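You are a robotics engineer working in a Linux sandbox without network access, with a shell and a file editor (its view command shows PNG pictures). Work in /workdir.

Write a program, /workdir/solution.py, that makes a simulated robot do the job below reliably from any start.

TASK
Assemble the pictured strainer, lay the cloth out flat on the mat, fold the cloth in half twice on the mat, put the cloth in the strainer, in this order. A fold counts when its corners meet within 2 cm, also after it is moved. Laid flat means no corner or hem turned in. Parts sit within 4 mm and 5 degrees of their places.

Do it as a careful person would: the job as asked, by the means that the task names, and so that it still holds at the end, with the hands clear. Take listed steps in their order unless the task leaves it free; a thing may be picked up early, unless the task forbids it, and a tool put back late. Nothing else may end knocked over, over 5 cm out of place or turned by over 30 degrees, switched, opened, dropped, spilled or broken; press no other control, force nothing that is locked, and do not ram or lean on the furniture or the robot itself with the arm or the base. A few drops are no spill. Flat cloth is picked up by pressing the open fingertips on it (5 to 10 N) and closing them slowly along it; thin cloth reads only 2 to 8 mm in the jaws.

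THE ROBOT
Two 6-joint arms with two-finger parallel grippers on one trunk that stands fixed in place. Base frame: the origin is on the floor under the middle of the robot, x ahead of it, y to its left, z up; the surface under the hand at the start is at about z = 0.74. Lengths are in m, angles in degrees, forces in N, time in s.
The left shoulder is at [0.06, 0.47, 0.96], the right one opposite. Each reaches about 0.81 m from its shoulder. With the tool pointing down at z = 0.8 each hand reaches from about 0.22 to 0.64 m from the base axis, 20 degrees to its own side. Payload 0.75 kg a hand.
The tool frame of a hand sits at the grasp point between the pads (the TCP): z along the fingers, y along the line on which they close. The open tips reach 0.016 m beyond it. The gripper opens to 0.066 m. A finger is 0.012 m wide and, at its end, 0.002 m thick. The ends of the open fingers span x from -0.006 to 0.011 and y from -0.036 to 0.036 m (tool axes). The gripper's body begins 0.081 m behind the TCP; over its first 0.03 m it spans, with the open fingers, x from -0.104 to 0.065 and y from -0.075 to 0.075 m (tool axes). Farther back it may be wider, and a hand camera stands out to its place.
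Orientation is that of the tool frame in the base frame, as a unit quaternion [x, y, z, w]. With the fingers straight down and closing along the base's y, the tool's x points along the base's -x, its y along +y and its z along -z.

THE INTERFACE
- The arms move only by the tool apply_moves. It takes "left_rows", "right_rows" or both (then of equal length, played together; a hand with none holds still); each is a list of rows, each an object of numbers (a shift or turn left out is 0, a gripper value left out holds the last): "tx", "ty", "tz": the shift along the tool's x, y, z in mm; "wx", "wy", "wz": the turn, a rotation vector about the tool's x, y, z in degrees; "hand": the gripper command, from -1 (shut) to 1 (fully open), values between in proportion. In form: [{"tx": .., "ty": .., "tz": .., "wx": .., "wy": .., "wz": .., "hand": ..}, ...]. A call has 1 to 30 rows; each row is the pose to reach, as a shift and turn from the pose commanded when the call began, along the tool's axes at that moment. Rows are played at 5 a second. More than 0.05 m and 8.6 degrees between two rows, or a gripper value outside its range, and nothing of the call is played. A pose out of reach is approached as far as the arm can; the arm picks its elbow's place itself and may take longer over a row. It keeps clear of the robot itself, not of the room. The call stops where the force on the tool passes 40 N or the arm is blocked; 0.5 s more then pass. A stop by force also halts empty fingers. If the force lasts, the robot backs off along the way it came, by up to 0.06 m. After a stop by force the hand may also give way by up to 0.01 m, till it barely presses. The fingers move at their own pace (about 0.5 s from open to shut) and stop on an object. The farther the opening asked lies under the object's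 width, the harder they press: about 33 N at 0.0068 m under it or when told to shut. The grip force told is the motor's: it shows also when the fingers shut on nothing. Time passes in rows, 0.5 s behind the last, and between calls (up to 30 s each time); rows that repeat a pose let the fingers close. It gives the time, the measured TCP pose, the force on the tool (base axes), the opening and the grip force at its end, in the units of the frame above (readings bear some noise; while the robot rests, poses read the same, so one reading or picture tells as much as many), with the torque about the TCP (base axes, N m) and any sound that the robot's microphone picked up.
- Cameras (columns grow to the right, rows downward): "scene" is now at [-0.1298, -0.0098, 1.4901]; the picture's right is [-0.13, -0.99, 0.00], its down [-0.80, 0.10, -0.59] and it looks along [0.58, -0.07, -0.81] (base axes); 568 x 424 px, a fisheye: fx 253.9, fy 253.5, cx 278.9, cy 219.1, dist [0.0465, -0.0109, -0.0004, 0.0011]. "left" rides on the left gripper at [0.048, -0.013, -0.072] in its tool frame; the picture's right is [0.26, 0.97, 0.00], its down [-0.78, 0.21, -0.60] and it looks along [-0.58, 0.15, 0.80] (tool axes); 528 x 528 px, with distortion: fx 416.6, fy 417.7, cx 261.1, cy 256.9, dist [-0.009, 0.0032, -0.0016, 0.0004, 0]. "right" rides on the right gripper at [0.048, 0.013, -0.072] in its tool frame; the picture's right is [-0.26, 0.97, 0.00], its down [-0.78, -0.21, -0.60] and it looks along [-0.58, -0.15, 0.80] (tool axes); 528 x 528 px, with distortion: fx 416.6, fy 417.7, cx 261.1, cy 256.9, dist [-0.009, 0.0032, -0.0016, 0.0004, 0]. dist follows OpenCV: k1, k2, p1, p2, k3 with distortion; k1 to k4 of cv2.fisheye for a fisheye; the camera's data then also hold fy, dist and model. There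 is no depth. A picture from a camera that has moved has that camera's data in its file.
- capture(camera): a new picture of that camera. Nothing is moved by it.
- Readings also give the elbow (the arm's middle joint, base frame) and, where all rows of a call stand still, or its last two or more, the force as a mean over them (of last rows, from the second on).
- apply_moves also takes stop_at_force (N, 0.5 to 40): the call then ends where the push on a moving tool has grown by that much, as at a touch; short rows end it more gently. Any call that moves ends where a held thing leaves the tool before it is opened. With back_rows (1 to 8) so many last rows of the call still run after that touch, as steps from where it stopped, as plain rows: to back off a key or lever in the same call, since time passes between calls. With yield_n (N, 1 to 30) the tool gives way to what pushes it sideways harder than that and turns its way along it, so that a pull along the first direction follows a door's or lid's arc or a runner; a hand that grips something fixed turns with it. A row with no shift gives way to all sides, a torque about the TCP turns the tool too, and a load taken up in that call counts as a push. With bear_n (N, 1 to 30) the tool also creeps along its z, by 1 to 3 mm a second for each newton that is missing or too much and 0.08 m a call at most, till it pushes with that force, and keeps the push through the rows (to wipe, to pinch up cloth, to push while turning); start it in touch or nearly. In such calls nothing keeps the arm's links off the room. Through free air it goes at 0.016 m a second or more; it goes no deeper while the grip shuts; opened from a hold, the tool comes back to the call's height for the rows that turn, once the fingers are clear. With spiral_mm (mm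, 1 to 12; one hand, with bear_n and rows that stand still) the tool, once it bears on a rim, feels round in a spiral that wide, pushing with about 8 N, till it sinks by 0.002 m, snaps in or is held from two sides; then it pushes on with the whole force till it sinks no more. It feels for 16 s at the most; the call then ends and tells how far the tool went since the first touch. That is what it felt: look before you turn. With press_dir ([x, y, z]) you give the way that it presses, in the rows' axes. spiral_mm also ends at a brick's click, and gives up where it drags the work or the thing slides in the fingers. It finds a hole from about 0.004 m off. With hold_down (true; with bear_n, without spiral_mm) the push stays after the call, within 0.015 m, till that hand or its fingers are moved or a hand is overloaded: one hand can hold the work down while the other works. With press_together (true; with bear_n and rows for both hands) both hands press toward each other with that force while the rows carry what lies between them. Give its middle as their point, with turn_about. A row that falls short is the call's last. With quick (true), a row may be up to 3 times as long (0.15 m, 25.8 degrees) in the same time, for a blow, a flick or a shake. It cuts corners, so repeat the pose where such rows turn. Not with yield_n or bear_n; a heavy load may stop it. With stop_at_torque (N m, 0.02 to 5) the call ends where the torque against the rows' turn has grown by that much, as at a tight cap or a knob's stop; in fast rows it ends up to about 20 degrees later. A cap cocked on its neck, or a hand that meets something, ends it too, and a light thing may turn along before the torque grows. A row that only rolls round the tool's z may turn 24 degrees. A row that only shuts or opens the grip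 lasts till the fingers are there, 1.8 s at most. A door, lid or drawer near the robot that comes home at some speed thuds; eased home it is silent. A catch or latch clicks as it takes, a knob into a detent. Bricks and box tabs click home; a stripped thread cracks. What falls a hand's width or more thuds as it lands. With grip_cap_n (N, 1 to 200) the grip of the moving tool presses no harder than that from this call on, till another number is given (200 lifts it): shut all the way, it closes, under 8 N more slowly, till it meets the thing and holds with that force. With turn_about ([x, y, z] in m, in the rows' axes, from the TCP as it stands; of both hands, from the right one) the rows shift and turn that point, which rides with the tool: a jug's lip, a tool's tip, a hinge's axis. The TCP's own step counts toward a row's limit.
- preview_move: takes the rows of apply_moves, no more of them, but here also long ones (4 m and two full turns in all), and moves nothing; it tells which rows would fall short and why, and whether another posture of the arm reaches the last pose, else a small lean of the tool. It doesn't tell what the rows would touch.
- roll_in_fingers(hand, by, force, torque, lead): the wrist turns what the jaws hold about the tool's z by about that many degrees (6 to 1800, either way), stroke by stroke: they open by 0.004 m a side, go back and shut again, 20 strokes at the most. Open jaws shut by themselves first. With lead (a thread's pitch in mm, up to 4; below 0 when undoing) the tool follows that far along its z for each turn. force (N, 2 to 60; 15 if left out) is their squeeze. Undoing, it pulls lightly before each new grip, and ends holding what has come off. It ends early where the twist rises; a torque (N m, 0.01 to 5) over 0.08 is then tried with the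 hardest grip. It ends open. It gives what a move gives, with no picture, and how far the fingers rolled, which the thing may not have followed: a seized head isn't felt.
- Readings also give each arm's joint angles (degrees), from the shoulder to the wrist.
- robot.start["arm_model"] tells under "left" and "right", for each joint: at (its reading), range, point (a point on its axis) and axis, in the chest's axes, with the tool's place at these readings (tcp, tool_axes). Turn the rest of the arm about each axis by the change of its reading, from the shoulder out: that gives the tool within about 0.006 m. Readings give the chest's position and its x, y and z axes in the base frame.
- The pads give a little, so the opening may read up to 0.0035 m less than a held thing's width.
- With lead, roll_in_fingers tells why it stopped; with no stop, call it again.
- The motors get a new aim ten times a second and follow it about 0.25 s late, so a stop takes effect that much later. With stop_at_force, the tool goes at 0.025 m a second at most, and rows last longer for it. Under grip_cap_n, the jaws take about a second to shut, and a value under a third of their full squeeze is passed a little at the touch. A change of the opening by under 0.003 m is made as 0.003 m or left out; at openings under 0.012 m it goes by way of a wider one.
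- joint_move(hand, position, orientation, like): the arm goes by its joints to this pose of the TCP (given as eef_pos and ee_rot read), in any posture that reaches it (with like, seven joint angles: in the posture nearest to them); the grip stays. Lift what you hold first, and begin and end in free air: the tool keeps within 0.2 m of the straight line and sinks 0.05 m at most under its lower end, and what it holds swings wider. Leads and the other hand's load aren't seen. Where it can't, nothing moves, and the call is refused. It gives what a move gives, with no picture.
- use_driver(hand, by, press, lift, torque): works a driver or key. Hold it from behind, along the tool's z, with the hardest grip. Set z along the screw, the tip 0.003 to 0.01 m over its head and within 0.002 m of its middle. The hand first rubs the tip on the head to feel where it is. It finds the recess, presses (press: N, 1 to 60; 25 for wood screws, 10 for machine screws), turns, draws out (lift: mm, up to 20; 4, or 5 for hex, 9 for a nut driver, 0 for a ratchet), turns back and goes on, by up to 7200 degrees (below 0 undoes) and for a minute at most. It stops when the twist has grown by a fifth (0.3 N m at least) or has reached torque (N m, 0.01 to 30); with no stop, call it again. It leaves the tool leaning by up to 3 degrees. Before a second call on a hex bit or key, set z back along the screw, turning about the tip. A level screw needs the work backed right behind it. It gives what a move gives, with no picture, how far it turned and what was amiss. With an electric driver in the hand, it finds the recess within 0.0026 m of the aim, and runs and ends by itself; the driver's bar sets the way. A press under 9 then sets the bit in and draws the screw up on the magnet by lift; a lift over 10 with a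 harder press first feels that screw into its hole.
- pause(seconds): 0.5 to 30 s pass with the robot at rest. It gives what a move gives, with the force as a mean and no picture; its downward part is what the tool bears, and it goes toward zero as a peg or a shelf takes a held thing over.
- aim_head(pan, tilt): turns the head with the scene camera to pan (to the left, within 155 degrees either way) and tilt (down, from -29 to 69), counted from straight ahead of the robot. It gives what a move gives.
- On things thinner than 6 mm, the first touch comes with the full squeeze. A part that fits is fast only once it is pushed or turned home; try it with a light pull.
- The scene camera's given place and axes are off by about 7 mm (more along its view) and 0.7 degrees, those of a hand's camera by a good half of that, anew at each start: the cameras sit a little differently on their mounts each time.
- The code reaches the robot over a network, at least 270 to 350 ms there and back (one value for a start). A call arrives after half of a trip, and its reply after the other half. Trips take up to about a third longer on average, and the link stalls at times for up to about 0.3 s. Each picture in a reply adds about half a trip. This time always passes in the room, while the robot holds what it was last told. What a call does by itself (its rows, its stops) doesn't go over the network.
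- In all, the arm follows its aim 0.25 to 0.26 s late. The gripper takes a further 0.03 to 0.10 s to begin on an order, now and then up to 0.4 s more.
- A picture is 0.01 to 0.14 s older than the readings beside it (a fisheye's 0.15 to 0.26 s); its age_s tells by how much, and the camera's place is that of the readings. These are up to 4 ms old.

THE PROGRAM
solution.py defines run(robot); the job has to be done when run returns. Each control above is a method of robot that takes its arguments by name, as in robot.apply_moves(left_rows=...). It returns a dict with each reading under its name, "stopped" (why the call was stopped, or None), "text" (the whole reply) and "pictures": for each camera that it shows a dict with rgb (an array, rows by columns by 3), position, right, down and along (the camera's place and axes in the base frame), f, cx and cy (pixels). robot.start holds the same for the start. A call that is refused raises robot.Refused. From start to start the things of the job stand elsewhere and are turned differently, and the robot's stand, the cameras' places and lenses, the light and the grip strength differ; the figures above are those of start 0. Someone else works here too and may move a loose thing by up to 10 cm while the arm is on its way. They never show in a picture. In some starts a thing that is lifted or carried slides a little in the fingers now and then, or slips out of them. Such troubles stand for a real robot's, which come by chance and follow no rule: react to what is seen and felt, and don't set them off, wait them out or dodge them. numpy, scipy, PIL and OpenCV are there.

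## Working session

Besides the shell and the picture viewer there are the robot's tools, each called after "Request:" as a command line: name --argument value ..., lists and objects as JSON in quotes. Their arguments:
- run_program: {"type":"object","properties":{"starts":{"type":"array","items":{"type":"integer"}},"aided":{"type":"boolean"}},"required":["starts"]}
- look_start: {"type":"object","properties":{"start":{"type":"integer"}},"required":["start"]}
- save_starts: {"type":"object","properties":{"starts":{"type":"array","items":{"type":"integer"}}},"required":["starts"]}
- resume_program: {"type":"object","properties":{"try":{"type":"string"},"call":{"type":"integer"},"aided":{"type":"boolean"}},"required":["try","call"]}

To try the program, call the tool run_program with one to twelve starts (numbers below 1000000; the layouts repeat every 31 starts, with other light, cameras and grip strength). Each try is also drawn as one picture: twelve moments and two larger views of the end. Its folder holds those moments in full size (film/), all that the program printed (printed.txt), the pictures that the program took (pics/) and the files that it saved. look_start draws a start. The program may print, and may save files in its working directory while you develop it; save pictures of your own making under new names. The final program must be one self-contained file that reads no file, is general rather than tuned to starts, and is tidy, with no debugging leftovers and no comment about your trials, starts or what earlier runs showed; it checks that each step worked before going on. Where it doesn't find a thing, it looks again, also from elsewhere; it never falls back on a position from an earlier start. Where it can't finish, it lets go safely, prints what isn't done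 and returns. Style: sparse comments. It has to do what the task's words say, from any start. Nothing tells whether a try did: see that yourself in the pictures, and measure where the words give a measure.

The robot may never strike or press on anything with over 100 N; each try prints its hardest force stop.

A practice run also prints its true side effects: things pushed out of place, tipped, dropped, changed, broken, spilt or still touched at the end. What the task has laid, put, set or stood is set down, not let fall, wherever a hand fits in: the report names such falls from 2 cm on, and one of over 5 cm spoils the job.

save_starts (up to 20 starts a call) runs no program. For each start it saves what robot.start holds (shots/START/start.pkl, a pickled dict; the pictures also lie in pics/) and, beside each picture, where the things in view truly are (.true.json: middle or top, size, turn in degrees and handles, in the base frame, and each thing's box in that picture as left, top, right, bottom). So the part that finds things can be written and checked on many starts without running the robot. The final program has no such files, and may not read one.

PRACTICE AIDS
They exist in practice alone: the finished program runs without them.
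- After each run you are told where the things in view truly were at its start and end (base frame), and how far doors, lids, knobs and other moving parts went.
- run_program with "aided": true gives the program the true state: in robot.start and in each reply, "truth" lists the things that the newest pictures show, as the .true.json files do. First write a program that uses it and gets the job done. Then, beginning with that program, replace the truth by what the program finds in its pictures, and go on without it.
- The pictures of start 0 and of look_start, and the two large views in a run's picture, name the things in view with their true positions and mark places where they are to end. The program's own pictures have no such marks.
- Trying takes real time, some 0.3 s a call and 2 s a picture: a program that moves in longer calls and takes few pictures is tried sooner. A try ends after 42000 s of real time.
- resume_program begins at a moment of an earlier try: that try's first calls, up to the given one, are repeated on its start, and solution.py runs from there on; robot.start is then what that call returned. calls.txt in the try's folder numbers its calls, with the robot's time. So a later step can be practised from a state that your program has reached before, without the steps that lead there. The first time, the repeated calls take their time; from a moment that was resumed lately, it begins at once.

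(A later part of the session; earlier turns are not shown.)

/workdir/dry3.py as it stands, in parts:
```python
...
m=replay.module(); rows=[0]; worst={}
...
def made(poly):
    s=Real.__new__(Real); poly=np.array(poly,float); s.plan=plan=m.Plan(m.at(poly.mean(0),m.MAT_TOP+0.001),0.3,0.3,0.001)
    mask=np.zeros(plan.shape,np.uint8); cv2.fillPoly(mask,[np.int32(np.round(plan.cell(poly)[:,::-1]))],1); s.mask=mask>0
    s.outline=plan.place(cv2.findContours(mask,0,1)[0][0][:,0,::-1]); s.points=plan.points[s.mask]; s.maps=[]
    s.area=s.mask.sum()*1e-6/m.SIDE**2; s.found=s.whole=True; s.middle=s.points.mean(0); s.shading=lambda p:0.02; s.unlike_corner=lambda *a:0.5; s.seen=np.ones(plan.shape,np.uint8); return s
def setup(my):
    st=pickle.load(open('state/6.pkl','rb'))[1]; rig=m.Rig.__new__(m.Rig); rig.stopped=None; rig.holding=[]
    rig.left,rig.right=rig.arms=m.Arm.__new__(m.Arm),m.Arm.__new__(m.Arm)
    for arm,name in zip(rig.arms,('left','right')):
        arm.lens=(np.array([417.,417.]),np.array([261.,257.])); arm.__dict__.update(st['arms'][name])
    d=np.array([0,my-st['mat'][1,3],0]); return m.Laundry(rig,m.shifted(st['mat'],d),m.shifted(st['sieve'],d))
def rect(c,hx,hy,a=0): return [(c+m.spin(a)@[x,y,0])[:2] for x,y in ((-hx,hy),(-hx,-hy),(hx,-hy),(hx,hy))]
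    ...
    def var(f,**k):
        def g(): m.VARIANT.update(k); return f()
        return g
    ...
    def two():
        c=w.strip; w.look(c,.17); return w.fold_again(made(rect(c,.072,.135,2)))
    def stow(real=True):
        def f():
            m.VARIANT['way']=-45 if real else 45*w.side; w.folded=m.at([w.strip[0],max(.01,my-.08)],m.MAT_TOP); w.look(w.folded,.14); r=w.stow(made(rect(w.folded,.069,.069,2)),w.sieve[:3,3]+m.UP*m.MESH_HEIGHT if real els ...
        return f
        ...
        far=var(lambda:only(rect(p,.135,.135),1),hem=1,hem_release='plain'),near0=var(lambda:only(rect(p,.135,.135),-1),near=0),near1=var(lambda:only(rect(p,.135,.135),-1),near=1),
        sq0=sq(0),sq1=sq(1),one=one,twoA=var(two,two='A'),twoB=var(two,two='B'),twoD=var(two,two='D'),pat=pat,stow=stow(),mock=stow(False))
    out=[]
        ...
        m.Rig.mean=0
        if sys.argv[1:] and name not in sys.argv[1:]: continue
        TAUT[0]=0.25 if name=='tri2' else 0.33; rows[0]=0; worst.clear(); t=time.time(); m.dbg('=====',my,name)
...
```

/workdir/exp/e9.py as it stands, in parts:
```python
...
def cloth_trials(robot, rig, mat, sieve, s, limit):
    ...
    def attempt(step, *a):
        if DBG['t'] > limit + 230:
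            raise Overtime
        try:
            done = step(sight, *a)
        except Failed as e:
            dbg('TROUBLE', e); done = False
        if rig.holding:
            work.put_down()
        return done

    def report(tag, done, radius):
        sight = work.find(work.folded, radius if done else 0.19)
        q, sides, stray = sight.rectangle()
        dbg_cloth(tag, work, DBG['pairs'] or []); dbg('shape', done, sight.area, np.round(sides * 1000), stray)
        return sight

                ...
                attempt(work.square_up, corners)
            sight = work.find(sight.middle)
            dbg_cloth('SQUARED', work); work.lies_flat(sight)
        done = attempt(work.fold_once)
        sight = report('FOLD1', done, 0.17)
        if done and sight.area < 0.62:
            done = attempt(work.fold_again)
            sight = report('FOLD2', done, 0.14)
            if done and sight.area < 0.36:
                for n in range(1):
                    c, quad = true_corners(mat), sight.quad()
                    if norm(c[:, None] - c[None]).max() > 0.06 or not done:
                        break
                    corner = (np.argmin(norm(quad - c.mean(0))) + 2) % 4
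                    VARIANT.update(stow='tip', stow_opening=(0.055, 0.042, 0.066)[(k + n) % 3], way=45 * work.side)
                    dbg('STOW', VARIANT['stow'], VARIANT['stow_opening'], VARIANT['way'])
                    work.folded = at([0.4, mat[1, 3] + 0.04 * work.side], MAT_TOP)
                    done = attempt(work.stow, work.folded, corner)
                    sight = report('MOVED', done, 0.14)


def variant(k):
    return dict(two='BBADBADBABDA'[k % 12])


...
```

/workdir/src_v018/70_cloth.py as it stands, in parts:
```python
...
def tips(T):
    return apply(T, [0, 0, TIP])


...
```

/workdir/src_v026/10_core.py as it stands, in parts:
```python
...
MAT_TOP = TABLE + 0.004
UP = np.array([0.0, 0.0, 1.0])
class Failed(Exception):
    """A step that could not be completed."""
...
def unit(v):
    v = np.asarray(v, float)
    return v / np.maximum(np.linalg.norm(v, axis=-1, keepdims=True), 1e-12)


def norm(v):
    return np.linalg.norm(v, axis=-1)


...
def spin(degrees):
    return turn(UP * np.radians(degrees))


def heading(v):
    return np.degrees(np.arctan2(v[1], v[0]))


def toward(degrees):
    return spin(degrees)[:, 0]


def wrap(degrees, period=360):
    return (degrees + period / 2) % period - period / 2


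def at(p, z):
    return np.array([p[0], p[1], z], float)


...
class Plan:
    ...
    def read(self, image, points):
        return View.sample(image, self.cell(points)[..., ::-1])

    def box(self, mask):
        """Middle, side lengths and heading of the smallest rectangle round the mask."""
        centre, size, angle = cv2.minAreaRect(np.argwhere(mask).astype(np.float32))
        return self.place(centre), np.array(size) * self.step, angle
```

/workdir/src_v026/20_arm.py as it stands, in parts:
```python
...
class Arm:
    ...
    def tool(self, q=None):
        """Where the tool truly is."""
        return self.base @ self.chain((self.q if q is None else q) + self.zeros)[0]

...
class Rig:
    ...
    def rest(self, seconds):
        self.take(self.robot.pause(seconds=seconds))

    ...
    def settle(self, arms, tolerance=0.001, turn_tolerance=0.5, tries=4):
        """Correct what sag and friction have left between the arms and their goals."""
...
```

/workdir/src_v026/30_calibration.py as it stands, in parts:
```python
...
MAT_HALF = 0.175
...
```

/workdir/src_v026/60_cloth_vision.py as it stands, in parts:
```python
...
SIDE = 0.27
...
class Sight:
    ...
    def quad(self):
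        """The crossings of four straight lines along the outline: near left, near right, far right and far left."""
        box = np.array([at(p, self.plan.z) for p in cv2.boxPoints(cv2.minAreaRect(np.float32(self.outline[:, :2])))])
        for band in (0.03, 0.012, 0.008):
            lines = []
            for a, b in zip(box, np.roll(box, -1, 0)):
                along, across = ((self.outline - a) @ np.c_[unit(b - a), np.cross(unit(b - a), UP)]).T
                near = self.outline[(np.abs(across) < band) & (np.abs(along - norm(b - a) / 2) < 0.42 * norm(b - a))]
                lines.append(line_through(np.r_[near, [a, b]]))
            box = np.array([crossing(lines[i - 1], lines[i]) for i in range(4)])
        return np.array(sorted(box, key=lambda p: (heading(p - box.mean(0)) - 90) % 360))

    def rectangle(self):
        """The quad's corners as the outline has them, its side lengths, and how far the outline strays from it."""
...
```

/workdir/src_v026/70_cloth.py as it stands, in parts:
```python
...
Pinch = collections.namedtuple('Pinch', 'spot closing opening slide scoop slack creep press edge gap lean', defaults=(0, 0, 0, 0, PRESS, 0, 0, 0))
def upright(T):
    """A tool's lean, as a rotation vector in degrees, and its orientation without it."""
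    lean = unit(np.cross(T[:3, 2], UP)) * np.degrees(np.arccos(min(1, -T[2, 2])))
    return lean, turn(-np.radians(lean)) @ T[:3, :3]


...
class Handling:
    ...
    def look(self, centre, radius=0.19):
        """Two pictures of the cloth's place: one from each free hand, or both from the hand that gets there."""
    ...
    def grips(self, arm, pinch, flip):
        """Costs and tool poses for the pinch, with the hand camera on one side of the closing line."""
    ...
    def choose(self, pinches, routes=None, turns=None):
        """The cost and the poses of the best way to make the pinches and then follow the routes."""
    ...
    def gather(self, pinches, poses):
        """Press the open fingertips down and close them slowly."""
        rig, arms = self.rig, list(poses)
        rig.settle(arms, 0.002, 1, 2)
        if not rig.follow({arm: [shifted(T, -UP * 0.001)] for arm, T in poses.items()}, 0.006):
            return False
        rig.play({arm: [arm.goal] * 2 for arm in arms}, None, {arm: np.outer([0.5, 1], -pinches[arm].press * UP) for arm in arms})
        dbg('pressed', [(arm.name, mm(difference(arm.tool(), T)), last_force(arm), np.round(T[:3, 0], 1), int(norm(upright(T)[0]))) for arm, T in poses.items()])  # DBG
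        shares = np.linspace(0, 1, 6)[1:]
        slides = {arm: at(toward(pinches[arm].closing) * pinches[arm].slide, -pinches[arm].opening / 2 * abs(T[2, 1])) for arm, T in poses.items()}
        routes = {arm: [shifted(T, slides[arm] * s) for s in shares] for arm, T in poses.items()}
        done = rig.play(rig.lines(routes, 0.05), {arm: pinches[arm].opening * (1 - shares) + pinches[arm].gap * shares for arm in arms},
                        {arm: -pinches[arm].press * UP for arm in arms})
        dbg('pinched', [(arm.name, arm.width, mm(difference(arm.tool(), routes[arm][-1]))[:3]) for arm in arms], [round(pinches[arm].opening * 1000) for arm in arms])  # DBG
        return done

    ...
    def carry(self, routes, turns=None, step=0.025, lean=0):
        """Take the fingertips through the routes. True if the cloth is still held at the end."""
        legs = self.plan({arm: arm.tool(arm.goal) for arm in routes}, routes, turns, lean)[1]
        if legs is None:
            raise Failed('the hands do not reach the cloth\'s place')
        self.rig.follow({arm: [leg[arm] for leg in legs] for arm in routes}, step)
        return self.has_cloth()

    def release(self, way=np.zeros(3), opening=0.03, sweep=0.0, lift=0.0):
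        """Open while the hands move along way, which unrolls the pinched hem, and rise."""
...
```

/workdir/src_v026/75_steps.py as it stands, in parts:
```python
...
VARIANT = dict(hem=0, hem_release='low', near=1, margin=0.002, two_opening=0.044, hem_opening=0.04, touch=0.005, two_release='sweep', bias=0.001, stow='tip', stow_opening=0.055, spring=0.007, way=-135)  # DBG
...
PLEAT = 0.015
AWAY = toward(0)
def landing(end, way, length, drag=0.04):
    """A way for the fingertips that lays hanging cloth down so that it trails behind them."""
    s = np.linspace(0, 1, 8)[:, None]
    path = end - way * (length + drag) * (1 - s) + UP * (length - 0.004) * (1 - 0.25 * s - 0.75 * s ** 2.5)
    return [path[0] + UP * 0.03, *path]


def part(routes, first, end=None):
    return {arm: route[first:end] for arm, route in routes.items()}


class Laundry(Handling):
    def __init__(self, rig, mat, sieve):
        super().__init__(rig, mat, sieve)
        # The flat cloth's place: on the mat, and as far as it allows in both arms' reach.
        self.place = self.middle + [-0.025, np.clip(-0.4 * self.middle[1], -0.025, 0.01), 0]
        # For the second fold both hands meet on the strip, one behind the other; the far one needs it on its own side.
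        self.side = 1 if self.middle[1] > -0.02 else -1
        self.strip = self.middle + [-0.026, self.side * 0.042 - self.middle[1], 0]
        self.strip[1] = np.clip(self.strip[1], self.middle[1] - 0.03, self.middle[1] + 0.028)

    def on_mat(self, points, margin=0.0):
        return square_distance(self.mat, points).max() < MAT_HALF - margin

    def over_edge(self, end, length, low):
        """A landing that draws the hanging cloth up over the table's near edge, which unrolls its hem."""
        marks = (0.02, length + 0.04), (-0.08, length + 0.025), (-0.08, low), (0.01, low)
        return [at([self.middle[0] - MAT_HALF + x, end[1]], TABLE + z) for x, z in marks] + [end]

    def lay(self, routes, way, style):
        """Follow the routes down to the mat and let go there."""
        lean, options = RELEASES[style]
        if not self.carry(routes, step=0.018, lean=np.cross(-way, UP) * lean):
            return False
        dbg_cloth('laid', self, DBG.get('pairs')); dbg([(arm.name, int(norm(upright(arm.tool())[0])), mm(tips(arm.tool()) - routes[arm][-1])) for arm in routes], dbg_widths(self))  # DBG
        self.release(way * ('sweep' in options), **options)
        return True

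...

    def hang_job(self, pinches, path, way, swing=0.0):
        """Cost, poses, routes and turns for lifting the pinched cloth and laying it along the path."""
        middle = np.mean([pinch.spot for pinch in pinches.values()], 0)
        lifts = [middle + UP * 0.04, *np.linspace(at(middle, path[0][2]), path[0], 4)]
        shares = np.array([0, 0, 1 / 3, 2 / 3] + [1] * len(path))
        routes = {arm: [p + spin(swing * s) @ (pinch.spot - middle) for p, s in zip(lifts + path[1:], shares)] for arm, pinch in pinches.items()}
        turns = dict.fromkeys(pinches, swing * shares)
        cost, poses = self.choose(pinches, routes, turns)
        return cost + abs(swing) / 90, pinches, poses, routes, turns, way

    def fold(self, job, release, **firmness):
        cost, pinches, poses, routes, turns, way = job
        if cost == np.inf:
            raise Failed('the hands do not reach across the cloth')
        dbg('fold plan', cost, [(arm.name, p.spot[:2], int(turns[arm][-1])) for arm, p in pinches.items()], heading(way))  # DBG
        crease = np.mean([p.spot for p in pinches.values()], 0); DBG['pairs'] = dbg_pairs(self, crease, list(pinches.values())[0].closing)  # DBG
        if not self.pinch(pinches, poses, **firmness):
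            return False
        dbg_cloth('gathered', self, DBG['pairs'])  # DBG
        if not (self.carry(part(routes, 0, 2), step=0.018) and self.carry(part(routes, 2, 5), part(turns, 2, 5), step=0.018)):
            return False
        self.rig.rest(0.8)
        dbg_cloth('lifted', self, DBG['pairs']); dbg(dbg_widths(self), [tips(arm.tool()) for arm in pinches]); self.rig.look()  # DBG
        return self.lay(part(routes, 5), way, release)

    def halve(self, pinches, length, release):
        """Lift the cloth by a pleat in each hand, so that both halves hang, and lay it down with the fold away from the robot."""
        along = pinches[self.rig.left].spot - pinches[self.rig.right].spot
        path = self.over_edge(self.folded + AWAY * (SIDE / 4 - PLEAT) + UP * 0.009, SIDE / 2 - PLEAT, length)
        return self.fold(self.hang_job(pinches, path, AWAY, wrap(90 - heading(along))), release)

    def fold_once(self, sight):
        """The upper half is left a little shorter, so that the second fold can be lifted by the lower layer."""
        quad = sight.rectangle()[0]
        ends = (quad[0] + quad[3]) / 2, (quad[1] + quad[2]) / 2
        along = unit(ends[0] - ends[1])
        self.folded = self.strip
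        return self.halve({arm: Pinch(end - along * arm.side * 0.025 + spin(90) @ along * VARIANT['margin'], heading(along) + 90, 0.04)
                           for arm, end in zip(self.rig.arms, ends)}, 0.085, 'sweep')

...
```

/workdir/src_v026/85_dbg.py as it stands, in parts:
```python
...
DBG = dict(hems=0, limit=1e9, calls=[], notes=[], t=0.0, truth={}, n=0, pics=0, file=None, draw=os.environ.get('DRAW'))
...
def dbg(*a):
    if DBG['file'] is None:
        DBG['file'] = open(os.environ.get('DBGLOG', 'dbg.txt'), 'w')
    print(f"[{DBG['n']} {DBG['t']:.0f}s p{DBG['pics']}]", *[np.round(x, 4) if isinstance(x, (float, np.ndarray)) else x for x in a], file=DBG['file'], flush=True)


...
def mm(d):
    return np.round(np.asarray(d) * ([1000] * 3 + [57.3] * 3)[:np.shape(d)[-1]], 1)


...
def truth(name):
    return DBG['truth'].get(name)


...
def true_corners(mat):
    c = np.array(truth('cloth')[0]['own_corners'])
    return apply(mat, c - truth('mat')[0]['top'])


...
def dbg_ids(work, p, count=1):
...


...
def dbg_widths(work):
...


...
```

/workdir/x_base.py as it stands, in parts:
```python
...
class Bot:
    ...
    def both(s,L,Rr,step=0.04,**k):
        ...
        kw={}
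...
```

```bash
cd /workdir && python3 - <<'E'
import re
s=open('src/70_cloth.py').read()
s=s.replace("""                        {arm: -pinches[arm].press * UP for arm in arms})
        dbg('pinched'""","""                        {arm: toward(pinches[arm].closing) * 50 * pinches[arm].slide - pinches[arm].press * UP for arm in arms})
        dbg('pinched'""")
open('src/70_cloth.py','w').write(s)
E
cat > exp/zed.py <<'E'


def zlog(work, tag):
    """Held pair, free pair (top minus bottom), held minus free, and the corner hand from both."""
    if not truth('cloth'):
        return
    c = true_corners(work.mat); DBG['corners'] = c
    (hb, ht), (fb, ft), arm = DBG['zed']
    i = lambda v: mm(v).round().astype(int).tolist()
    held, free = (c[hb] + c[ht]) / 2, (c[fb] + c[ft]) / 2
    dbg('Z', tag, 'held', i(c[ht] - c[hb]), 'free', i(c[ft] - c[fb]), 'h-f', i(held - free), 'h-tip', i(held - tips(arm.tool())), 'f-tip', i(free - tips(arm.tool())),
        'f', i(free - [0, 0, MAT_TOP]), 'most', int(1000 * norm(c[:, None] - c[None]).max()), dbg_widths(work))


def fold_again(self, sight):
    rig, V = self.rig, VARIANT
    quad = sight.rectangle()[0] if V['zcorners'] else sight.quad()
    hem, crease, last_hem, last_crease = quad[[1, 2, 0, 3] if self.side > 0 else [0, 3, 1, 2]]
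    inward, across = unit(last_hem + last_crease - hem - crease), unit(crease - hem)
    near, far = rig.arms[::self.side]
    opening = V['zopen']
    depth = opening - V['zout']
    pinches = {arm: Pinch(spot + inward * (depth - opening / 2 * (not V['zslide'])), heading(inward), opening, slide=opening / 2 * V['zslide'], scoop=V['zscoop'], creep=0.004)
               for arm, spot in ((near, hem + across * 0.019), (far, crease - across * 0.021))}
    length = norm(last_hem - hem) - depth
    free = np.array([self.middle[0] - MAT_HALF + 0.022, max(0.0, self.middle[1] - 0.085), MAT_TOP])
    self.folded = free + AWAY * SIDE / 4
    drag = self.over_edge(free + AWAY * (length - 0.004) + UP * 0.022, length, length - 0.045)
    rise = SIDE / 2 - depth
    place = free + AWAY * (depth + V['zbias'])
    arc = [free + AWAY * (SIDE / 2 + x) + UP * z for x, z in ((0.04, 0.065), (-0.005, rise + V['zapex']), (-0.045, 0.068))] + [place + UP * 0.025, place + UP * V['zlow']]
    path = drag + arc
    middle = np.mean([pinch.spot for pinch in pinches.values()], 0)
    swing = wrap(90 - heading(pinches[rig.left].spot - pinches[rig.right].spot))
    lifts = [middle + inward * 0.02 + UP * 0.04, *np.linspace(at(middle + inward * 0.06, 0.93), path[0], 4)]
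    shares = np.array([0, 0, 1 / 3, 2 / 3] + [1] * len(path))
    routes = {arm: [p + spin(swing * s) @ (pinch.spot - middle) for p, s in zip(lifts + path[1:], shares)] for arm, pinch in pinches.items()}
    turns = dict.fromkeys(pinches, swing * shares)
    cost, poses = self.choose(pinches, routes, turns)
    dbg('zed', cost, length, [(arm.name, p.spot[:2]) for arm, p in pinches.items()])
    if poses is None:
        raise Failed('no plan')
    if truth('cloth'):
        c = true_corners(self.mat)
        DBG['zed'] = [sorted(dbg_ids(self, p, 2), key=lambda i: c[i, 2]) for p in (hem, last_hem)] + [near]
        DBG['pairs'] = []
        dbg('seen off', mm(c[DBG['zed'][0]] - hem).round().tolist(), mm(c[DBG['zed'][1]] - last_hem).round().tolist())
    zlog(self, 'before')
    if not self.pinch(pinches, poses, tries=2):
        return False
    zlog(self, 'gathered'); rig.look(near)
    if not (self.carry(part(routes, 0, 2), step=0.02) and self.carry(part(routes, 2, 5), part(turns, 2, 5), step=0.02)):
        return False
    rig.rest(0.5)
    zlog(self, 'hung'); rig.look()
    if not self.carry(part(routes, 5, 9), step=0.018):
        return False
    zlog(self, 'dragged'); rig.look()
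    if not self.carry(part(routes, 9, 11), step=0.012):
        return False
    zlog(self, 'apex')
    if not self.carry(part(routes, 11, 13), step=0.012):
        return False
    rig.settle(rig.arms, 0.002, 1, 2)
    zlog(self, 'over')
    self.carry(part(routes, 13), step=0.008)
    zlog(self, 'laid'); rig.look(near)
    dbg('leans', [mm(np.r_[0, 0, 0, np.radians(upright(arm.tool())[0])])[3:5] for arm in rig.arms], mm(tips(near.tool()) - routes[near][-1]))
    self.release(-AWAY * V['zway'], opening=V['zrelease'])
    zlog(self, 'released')
    return True


def stow(self, sight, place, corner):
    rig, V = self.rig, VARIANT
    quad, way = sight.quad(), toward(V['way'])
    outward = unit(quad[corner] - quad.mean(0))
    tip = quad.mean(0) + outward * ((sight.outline - quad.mean(0)) @ outward).max()
    style, sweep = V['stow'], 0
    if style == 'pleat':
        pinch, inset, options = Pinch(tip - outward * 0.042, heading(outward), 0.066, press=10), 0.075, dict(opening=0.06)
    elif style == 'fence':
        pinch, inset, options = Pinch(tip - outward * 0.06, heading(-outward), 0.066, slide=0.033, scoop=3, press=8), 0.06, dict(way=way, opening=0.06)
    elif style == 'across':
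        pinch, inset, options = Pinch(tip - outward * 0.025, heading(outward) + 90, 0.066, press=8), 0.025, dict(opening=0.05)
    else:
        side = (-1 if corner == 0 else 1)
        inward, along = spin(45 * side) @ -outward, spin(-45 * side) @ -outward
        pinch, inset = Pinch(quad[corner] + along * 0.024 + inward * 0.047, heading(inward), 0.055, slide=0.0275, scoop=4, press=8), 0.05
        options = dict(way=spin(wrap(heading(way) - heading(outward))) @ -inward, opening=0.055)
    first, *path = landing(place + way * (0.095 - inset) + UP * 0.011, way, 0.19 - inset)
    dbg('stow', place, style)
    cost, pinches, poses, routes, turns, way = self.hang_job({rig.right: pinch}, [first + UP * 0.025] + path, way, wrap(heading(way) - heading(outward)))
    if cost == np.inf:
        raise Failed('no plan')
    zlog(self, 'S before')
    if not self.pinch(pinches, poses, least=0.002, tries=2):
        return False
    zlog(self, 'S gathered'); rig.look(rig.right)
    if not (self.carry(part(routes, 0, 2), step=0.018) and self.carry(part(routes, 2, 5), part(turns, 2, 5), step=0.018)):
        return False
    rig.rest(0.5)
    zlog(self, 'S hung'); rig.look()
    if not self.carry(part(routes, 5), step=0.018):
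        return False
    zlog(self, 'S laid')
    self.release(**options)
    zlog(self, 'S released')
    return True


Laundry.fold_again, Laundry.stow = fold_again, stow
VARIANT.update(zcorners=0, zopen=0.044, zout=0.007, zslide=1, zscoop=2, zbias=0.0, zapex=-0.004, zlow=0.011, zway=1, zrelease=0.046, stow='fence')
E
python3 - <<'E'
s=open('/workdir/src/75_steps.py').read()
old=s[s.index("        # For the second fold both hands meet"):s.index("    def on_mat")]
new='''        # For the second fold both hands take the strip by that end which lies nearer to the robot's middle.
        self.side = 1 if self.middle[1] > -0.02 else -1
        self.strip = self.middle + [-0.075, np.clip(self.side * 0.1 - self.middle[1], -0.025, 0.028), 0]

'''
s=s.replace(old,new)
open('/workdir/src/75_steps.py','w').write(s)
s=open('/workdir/exp/e9.py').read()
a=s.index("            if done and sight.area < 0.36:"); b=s.index("def variant")
s=s[:a]+'''            if done and sight.area < 0.36:
                for n in range(4):
                    c, quad = true_corners(mat), sight.quad()
                    if norm(c[:, None] - c[None]).max() > 0.04 or not done:
                        break
                    corner = np.argmin(norm(quad - c.mean(0)))
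                    VARIANT.update(stow=('fence', 'pleat', 'hem', 'across')[(k + n) % 4], way=135 * work.side)
                    work.folded = at([0.39, max(0, mat[1, 3] - 0.08)], MAT_TOP)
                    DBG['zed'][2] = rig.right
                    done = attempt(work.stow, work.folded, corner)
                    sight = report('MOVED', done, 0.14)


'''+s[b:]
s=s.replace("return dict(two='BBADBADBABDA'[k % 12])","return dict(zopen=(0.044, 0.036)[k // 2 % 2], zslide=k % 3 > 0, zlow=(0.011, 0.017)[k % 2], margin=0.0)")
s=s.replace("limit + 230","limit + 300")
open('/workdir/exp/e10.py','w').write(s)
s=open('/workdir/dry3.py').read()
s=s.replace("""    def stow(real=True):
        def f():
            m.VARIANT['way']=-45 if real else 45*w.side; w.folded=m.at([w.strip[0],max(.01,my-.08)],m.MAT_TOP); w.look(w.folded,.14); r=w.stow(made(rect(w.folded,.069,.069,2)),w.sieve[:3,3]+m.UP*m.MESH_HEIGHT if real else m.at([.4,my+.04*w.side],m.MAT_TOP),3 if w.side>0 else 2); w.look(w.sieve[:3,3],.13); return r""","""    def stow(real=True):
        def f():
            m.VARIANT['way']=-135 if real else 135*w.side; w.folded=m.at([.368,max(0,my-.085)],m.MAT_TOP); w.look(w.folded,.14); r=w.stow(made(rect(w.folded,.069,.069,2)),w.sieve[:3,3]+m.UP*m.MESH_HEIGHT if real else m.at([.39,max(0,my-.08)],m.MAT_TOP),0 if w.side>0 else 1); w.look(w.sieve[:3,3],.13); return r""")
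s=s.replace("twoA=var(two,two='A'),twoB=var(two,two='B'),twoD=var(two,two='D'),pat=pat,stow=stow(),mock=stow(False))","two=var(two,zslide=1),two0=var(two,zslide=0),pat=pat)\n    for k in ('fence','pleat','hem','across'): steps['stow_'+k]=var(stow(),stow=k); steps['mock_'+k]=var(stow(False),stow=k)")
s=s.replace("if sys.argv[1:] and name not in sys.argv[1:]: continue","if sys.argv[1:] and name not in sys.argv[1:] and name.split('_')[0] not in sys.argv[1:]: continue")
open('/workdir/dry3.py','w').write(s)
E
python3 build.py exp/zed.py+exp/e10.py fresh && python3 dry3.py one two two0 stow mock 2>&1 | cut -c1-150; grep -E 'zed|leans' /tmp/dbg.txt | cut -c1-160
```

```text
-0.05 one True rows 106 cpu 1.7 {'jump': 0.133, 'gap': 0.018}
-0.05 two True rows 140 cpu 3.0 {'jump': 0.174, 'gap': 0.011}
-0.05 two0 True rows 144 cpu 5.2 {'jump': 0.188, 'gap': 0.011}
-0.05 stow_fence True rows 148 cpu 0.8 {'jump': 0.166, 'gap': 0.012}
-0.05 mock_fence True rows 142 cpu 0.9 {'jump': 0.201, 'gap': 0.176}
-0.05 stow_pleat True rows 146 cpu 0.8 {'jump': 0.145, 'gap': 0.176}
-0.05 mock_pleat True rows 140 cpu 0.9 {'jump': 0.254, 'gap': 0.176}
-0.05 stow_hem True rows 131 cpu 0.8 {'jump': 0.159, 'gap': 0.176}
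-0.05 mock_hem True rows 128 cpu 0.8 {'jump': 0.194, 'gap': 0.176}
-0.05 stow_across True rows 134 cpu 0.8 {'jump': 0.161, 'gap': 0.176}
-0.05 mock_across True rows 133 cpu 0.8 {'jump': 0.147, 'gap': 0.176}
0 one True rows 108 cpu 1.6 {'jump': 0.142, 'gap': 0.033}
0 two FAILED no plan rows 22 cpu 0.4 {'jump': 0.165, 'gap': 0.016}
0 two0 FAILED no plan rows 1 cpu 0.3 {'jump': 0.0, 'gap': 0.016}
0 stow_fence True rows 132 cpu 0.8 {'jump': 0.278, 'gap': 0.01}
0 mock_fence True rows 132 cpu 0.7 {'jump': 0.145, 'gap': 0.129}
0 stow_pleat True rows 140 cpu 4.6 {'jump': 0.145, 'gap': 0.129}
0 mock_pleat True rows 129 cpu 0.8 {'jump': 0.145, 'gap': 0.129}
0 stow_hem True rows 138 cpu 0.7 {'jump': 0.172, 'gap': 0.129}
0 mock_hem True rows 132 cpu 0.7 {'jump': 0.172, 'gap': 0.129}
0 stow_across True rows 139 cpu 1.1 {'jump': 0.173, 'gap': 0.129}
0 mock_across True rows 147 cpu 0.9 {'jump': 0.145, 'gap': 0.129}
0.05 one True rows 107 cpu 1.6 {'jump': 0.129, 'gap': 0.018}
0.05 two True rows 139 cpu 3.8 {'jump': 0.179, 'gap': 0.009}
0.05 two0 True rows 143 cpu 3.2 {'jump': 0.186, 'gap': 0.008}
0.05 stow_fence True rows 139 cpu 0.8 {'jump': 0.157, 'gap': 0.032}
0.05 mock_fence True rows 129 cpu 0.7 {'jump': 0.145, 'gap': 0.082}
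0.05 stow_pleat True rows 137 cpu 4.4 {'jump': 0.145, 'gap': 0.082}
0.05 mock_pleat True rows 125 cpu 0.8 {'jump': 0.145, 'gap': 0.082}
0.05 stow_hem True rows 135 cpu 0.8 {'jump': 0.172, 'gap': 0.082}
0.05 mock_hem True rows 129 cpu 0.8 {'jump': 0.172, 'gap': 0.082}
0.05 stow_across True rows 135 cpu 1.0 {'jump': 0.18, 'gap': 0.082}
0.05 mock_across True rows 146 cpu 0.9 {'jump': 0.145, 'gap': 0.082}
0.1 one True rows 106 cpu 1.7 {'jump': 0.182, 'gap': 0.022}
0.1 two True rows 144 cpu 3.6 {'jump': 0.221, 'gap': 0.011}
0.1 two0 True rows 145 cpu 3.9 {'jump': 0.22, 'gap': 0.011}
0.1 stow_fence True rows 139 cpu 0.8 {'jump': 0.158, 'gap': 0.014}
0.1 mock_fence True rows 125 cpu 0.8 {'jump': 0.133, 'gap': 0.053}
0.1 stow_pleat True rows 131 cpu 2.9 {'jump': 0.134, 'gap': 0.053}
0.1 mock_pleat True rows 122 cpu 0.8 {'jump': 0.133, 'gap': 0.053}
0.1 stow_hem True rows 130 cpu 0.7 {'jump': 0.182, 'gap': 0.053}
0.1 mock_hem True rows 126 cpu 0.8 {'jump': 0.133, 'gap': 0.053}
0.1 stow_across True rows 134 cpu 0.9 {'jump': 0.178, 'gap': 0.053}
0.1 mock_across True rows 143 cpu 0.9 {'jump': 0.139, 'gap': 0.053}
[0 0s p0] zed 6.2247 0.2322 [('right', array([0.3284, 0.0208])), ('left', array([0.4324, 0.0242]))]
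[0 0s p0] leans [array([-6.9, -4. ]), array([20.,  0.])] [-0. -0.  0.]
[0 0s p0] zed 6.627 0.2322 [('right', array([0.3276, 0.0428])), ('left', array([0.4316, 0.0462]))]
[0 0s p0] leans [array([-6.9, -4. ]), array([20.,  0.])] [-0. -0.  0.]
[0 0s p0] zed inf 0.2322 [('left', array([ 0.3357, -0.0713])), ('right', array([ 0.4397, -0.0678]))]
[0 0s p0] zed inf 0.2322 [('left', array([ 0.3365, -0.0933])), ('right', array([ 0.4405, -0.0898]))]
[0 0s p0] zed 6.3473 0.2322 [('left', array([ 0.3357, -0.0213])), ('right', array([ 0.4397, -0.0178]))]
[0 0s p0] leans [array([-20.,   0.]), array([ 6.9, -4. ])] [-0.  0.  0.]
[0 0s p0] zed 7.1114 0.2322 [('left', array([ 0.3365, -0.0433])), ('right', array([ 0.4405, -0.0398]))]
[0 0s p0] leans [array([-16.,   0.]), array([12.,  0.])] [-0.  0.  0.]
[0 0s p0] zed 6.9483 0.2322 [('left', array([0.3357, 0.0007])), ('right', array([0.4397, 0.0042]))]
[0 0s p0] leans [array([-20.,   0.]), array([ 6.9, -4. ])] [-0. -0.  0.]
[0 0s p0] zed 6.4383 0.2322 [('left', array([ 0.3365, -0.0213])), ('right', array([ 0.4405, -0.0178]))]
[0 0s p0] leans [array([-20.,   0.]), array([ 6.9, -4. ])] [-0. -0.  0.]
```

```bash
cd /workdir && cat > /tmp/t.py <<'E'
import sys; sys.path.insert(0,'/workdir')
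from dry3 import *
w=setup(0); rig=w.rig
for x in (0.32,0.335,0.36):
  for y in (-0.05,-0.07,-0.09):
    out=[]
    for flip in (90,-90):
        g=w.grips(rig.left,m.Pinch(np.array([x,y,0.744]),90,0.044,slide=0.022,scoop=2),flip)
        out.append([int(round(np.degrees(np.arcsin(T[0,2])))) for c,T,e in g][::max(1,len(g)-1)])
    for flip in (90,-90):
        g=w.grips(rig.right,m.Pinch(np.array([x+.1,y,0.744]),90,0.044,slide=0.022,scoop=2),flip)
        out.append([int(round(np.degrees(np.arcsin(T[0,2])))) for c,T,e in g][::max(1,len(g)-1)])
    print(x,y,out)
E
python3 /tmp/t.py
```

```text
0.32 -0.05 [[], [12, 28], [44, -16], [-16, 44]]
0.32 -0.07 [[], [], [44, -20], [-20, 44]]
0.32 -0.09 [[], [], [28, -24], [-24, 28]]
0.335 -0.05 [[], [16, 32], [44, -12], [-12, 44]]
0.335 -0.07 [[], [], [44, -16], [-16, 44]]
0.335 -0.09 [[], [], [36, -20], [-20, 36]]
0.36 -0.05 [[24], [24, 32], [44, -4], [-4, 44]]
0.36 -0.07 [[], [], [44, -12], [-12, 44]]
0.36 -0.09 [[], [], [44, -16], [-16, 44]]
```

```bash
cd /workdir && python3 - <<'E'
s=open('/workdir/src/75_steps.py').read()
s=s.replace("""        self.strip = self.middle + [-0.075, np.clip(self.side * 0.1 - self.middle[1], -0.025, 0.028), 0]
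""","""        self.slant = -self.side * 30 * (self.side * self.middle[1] < 0.03)
        self.strip = self.middle + ([-0.04, self.side * 0.018, 0] if self.slant else
                                    [-0.075, np.clip(self.side * 0.1 - self.middle[1], -0.025, 0.028), 0])
""")
a=s.index("    def hang_job"); b=s.index("    def fold(self")
s=s[:a]+'''    def hang_job(self, pinches, path, way, swing=0.0):
        """Cost, poses, routes and turns for lifting the pinched cloth and laying it along the path, turned by swing."""
        middle = np.mean([pinch.spot for pinch in pinches.values()], 0)
        lifts = [middle + UP * 0.04, *np.linspace(at(middle, path[0][2]), path[0], 4)]
        swings = np.broadcast_to(swing, len(path))
        swings = np.r_[np.array([0, 0, 1 / 3, 2 / 3]) * swings[0], swings]
        routes = {arm: [p + spin(s) @ (pinch.spot - middle) for p, s in zip(lifts + path[1:], swings)] for arm, pinch in pinches.items()}
        turns = dict.fromkeys(pinches, swings)
        cost, poses = self.choose(pinches, routes, turns)
        return cost + abs(swings[-1]) / 90, pinches, poses, routes, turns, way

'''+s[b:]
s=s.replace("""        return self.lay(part(routes, 5), way, release)

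    def halve""","""        return self.lay(part(routes, 5), way, release, {arm: t[5:] - t[4] for arm, t in turns.items()})

    def halve""")
s=s.replace("""    def lay(self, routes, way, style):""","""    def lay(self, routes, way, style, turns=None):""")
s=s.replace("if not self.carry(routes, step=0.018, lean=np.cross(-way, UP) * lean):","if not self.carry(routes, turns, step=0.018, lean=np.cross(-way, UP) * lean):")
a=s.index("        path = self.over_edge(self.folded + AWAY * (SIDE / 4 - PLEAT)"); b=s.index("    def fold_once")
s=s[:a]+'''        way = toward(self.slant)
        end = self.folded + way * (SIDE / 4 - PLEAT) + UP * 0.009
        middle = end - way * 0.07 + UP * 0.034
        path = self.over_edge(middle, SIDE / 2 - PLEAT, length) + [end]
        swings = wrap(90 - heading(along)) + self.slant * np.array([0, 0, 0, 0, 1, 1])
        return self.fold(self.hang_job(pinches, path, way, swings), release)

'''+s[b:]
open('/workdir/src/75_steps.py','w').write(s)
s=open('/workdir/dry3.py').read()
s=s.replace("return w.fold_again(made(rect(c,.072,.135,2)))","return w.fold_again(made(rect(c,.07,.135,2+w.slant)))")
open('/workdir/dry3.py','w').write(s)
E
python3 build.py exp/zed.py+exp/e10.py fresh && python3 dry3.py one two two0 2>&1 | cut -c1-150; grep -E 'zed|leans' /tmp/dbg.txt | cut -c1-160 | sed -n 5,8p; sed -n '/def carry/,/return/p' src/70_cloth.py | head -3; grep -n 'turns\[arm\], prepend' src/70_cloth.py
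```

```text
-0.05 one True rows 107 cpu 1.8 {'jump': 0.154, 'gap': 0.018}
-0.05 two True rows 141 cpu 3.7 {'jump': 0.174, 'gap': 0.011}
-0.05 two0 True rows 145 cpu 3.5 {'jump': 0.174, 'gap': 0.011}
0 one True rows 114 cpu 1.9 {'jump': 0.116, 'gap': 0.025}
0 two FAILED no plan rows 25 cpu 0.3 {'jump': 0.126, 'gap': 0.024}
0 two0 FAILED no plan rows 1 cpu 0.2 {'jump': 0.0, 'gap': 0.024}
0.05 one True rows 108 cpu 1.8 {'jump': 0.129, 'gap': 0.018}
0.05 two True rows 141 cpu 4.0 {'jump': 0.177, 'gap': 0.011}
0.05 two0 True rows 144 cpu 4.1 {'jump': 0.216, 'gap': 0.011}
0.1 one True rows 107 cpu 1.8 {'jump': 0.182, 'gap': 0.022}
0.1 two True rows 143 cpu 3.8 {'jump': 0.216, 'gap': 0.011}
0.1 two0 True rows 145 cpu 3.9 {'jump': 0.213, 'gap': 0.011}
[0 0s p0] zed inf 0.1026 [('left', array([ 0.3944, -0.0997])), ('right', array([0.5026, 0.103 ]))]
[0 0s p0] zed inf 0.1026 [('left', array([ 0.4138, -0.1101])), ('right', array([0.522 , 0.0926]))]
[0 0s p0] zed 6.5527 0.2323 [('left', array([ 0.3377, -0.0213])), ('right', array([ 0.4377, -0.0178]))]
[0 0s p0] leans [array([-20.,   0.]), array([10.4, -6. ])] [-0.  0.  0.]
    def carry(self, routes, turns=None, step=0.025, lean=0):
        """Take the fingertips through the routes. True if the cloth is still held at the end."""
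        legs = self.plan({arm: arm.tool(arm.goal) for arm in routes}, routes, turns, lean)[1]
150:                    arm, np.array(routes[arm][i], float), T, np.diff(turns[arm], prepend=0)[i] if turns else 0, lean), count))
```

```bash
cd /workdir && python3 - <<'E'
s=open('/workdir/src/60_cloth_vision.py').read()
s=s.replace("""        return np.array(sorted(box, key=lambda p: (heading(p - box.mean(0)) - 90) % 360))""","""        slant = wrap(heading(box[0] + box[1] - box[2] - box[3]), 90)
        return np.array(sorted(box, key=lambda p: (heading(p - box.mean(0)) - slant - 90) % 360))""")
open('/workdir/src/60_cloth_vision.py','w').write(s)
E
python3 build.py exp/zed.py+exp/e10.py fresh && python3 dry3.py two two0 2>&1 | cut -c1-150; grep -E 'zed|leans' /tmp/dbg.txt | cut -c1-160 | sed -n 5,8p; cat sumr.py | head -30
```

```text
-0.05 two True rows 136 cpu 3.8 {'jump': 0.174, 'gap': 0.011}
-0.05 two0 True rows 145 cpu 3.7 {'jump': 0.174, 'gap': 0.011}
0 two True rows 131 cpu 6.0 {'jump': 0.17, 'gap': 0.011}
0 two0 True rows 138 cpu 6.4 {'jump': 0.188, 'gap': 0.011}
0.05 two True rows 136 cpu 4.1 {'jump': 0.177, 'gap': 0.011}
0.05 two0 True rows 144 cpu 4.3 {'jump': 0.216, 'gap': 0.011}
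0.1 two True rows 137 cpu 3.9 {'jump': 0.216, 'gap': 0.011}
0.1 two0 True rows 145 cpu 4.1 {'jump': 0.213, 'gap': 0.011}
[0 0s p0] zed 6.0652 0.2328 [('left', array([ 0.3292, -0.0443])), ('right', array([ 0.4169, -0.0914]))]
[0 0s p0] leans [array([-20.,   0.]), array([10.4, -6. ])] [-0.  0.  0.]
[0 0s p0] zed 6.1443 0.2328 [('left', array([ 0.3188, -0.0637])), ('right', array([ 0.4066, -0.1108]))]
[0 0s p0] leans [array([-20.,   0.]), array([10.4, -6. ])] [-0.  0.  0.]
"""sumr.py RUN [starts]: one line per cloth step"""
import sys,glob,re
import numpy as np
def detail(x):
    if float(x.split()[2])<0.75: return ''
    c=np.array(eval(re.search(r'(\[\[.*?\]\])',x)[1]),float); c=c[np.argsort((np.degrees(np.arctan2(*(c-c.mean(0))[:,1::-1].T))-90)%360)]
    n=np.linalg.norm; return ' [z %s sides %s shear %.1f]'%(' '.join('%d'%z for z in c[:,2]),' '.join('%d'%s for s in n(c-np.roll(c,-1,0),axis=1)),np.degrees((n(c[0]-c[2])-n(c[1]-c[3]))/382))
run=sys.argv[1]
ds=[f'runs/{run}_start{s}' for s in sys.argv[2:]] or sorted(glob.glob(f'runs/{run}_start*'),key=lambda d:int(d.split('start')[1]))
for d in ds:
    L=open(d+'/dbg.txt').read().split('\n'); line=''
    print('==',d)
    for l in L:
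        m=re.match(r'\[(\d+) (\d+)s p(\d+)\] (.*)',l)
        if not m: continue
        n,t,p,x=m.groups(); w=x.split()
        if w[0]=='STATE':
            if line: print(line)
            line=f"{n}/p{p} open {w[2]}"+detail(x)
        elif w[0]=='CORNER': line+=f" C{w[1][0]} off{w[-2]}"
        elif w[0]=='HEM': line+=f" H{w[1]}R{w[2]}"
        elif w[0]=='chosen': line+=' '+w[1]+'-'+w[2]
        elif w[0]=='hem': line+=' (%s %s %s)'%(w[1][:4],w[2][:3],re.search(r'\[(\d+, \d+)\]',x)[1])
        elif w[0]=='pinched': line+=' P'+'/'.join(str(round(float(v)*1000,1)) for v in re.findall(r"', ([\d.e-]+),",x))
        elif w[0]=='kite': line+=f" kite{w[2]}"
        elif w[0]=='tip': line+=' tip'+re.search(r'off (\d+) ([\d.]{3,4})',x)[0][3:]
        elif w[0]=='stretched': line+=f' str{w[1][:5]}>{w[2][:5]}'
        elif w[0]=='STEP': line+=' '+w[2][0]
        elif w[0]=='STOPPED': line+=' STOP:'+('arm' if 'other arm' in x else 'slip' if 'left the tool' in x else x[8:60])
        elif w[0] in('TROUBLE','NO'): line+=' !'+x[8:40]
```

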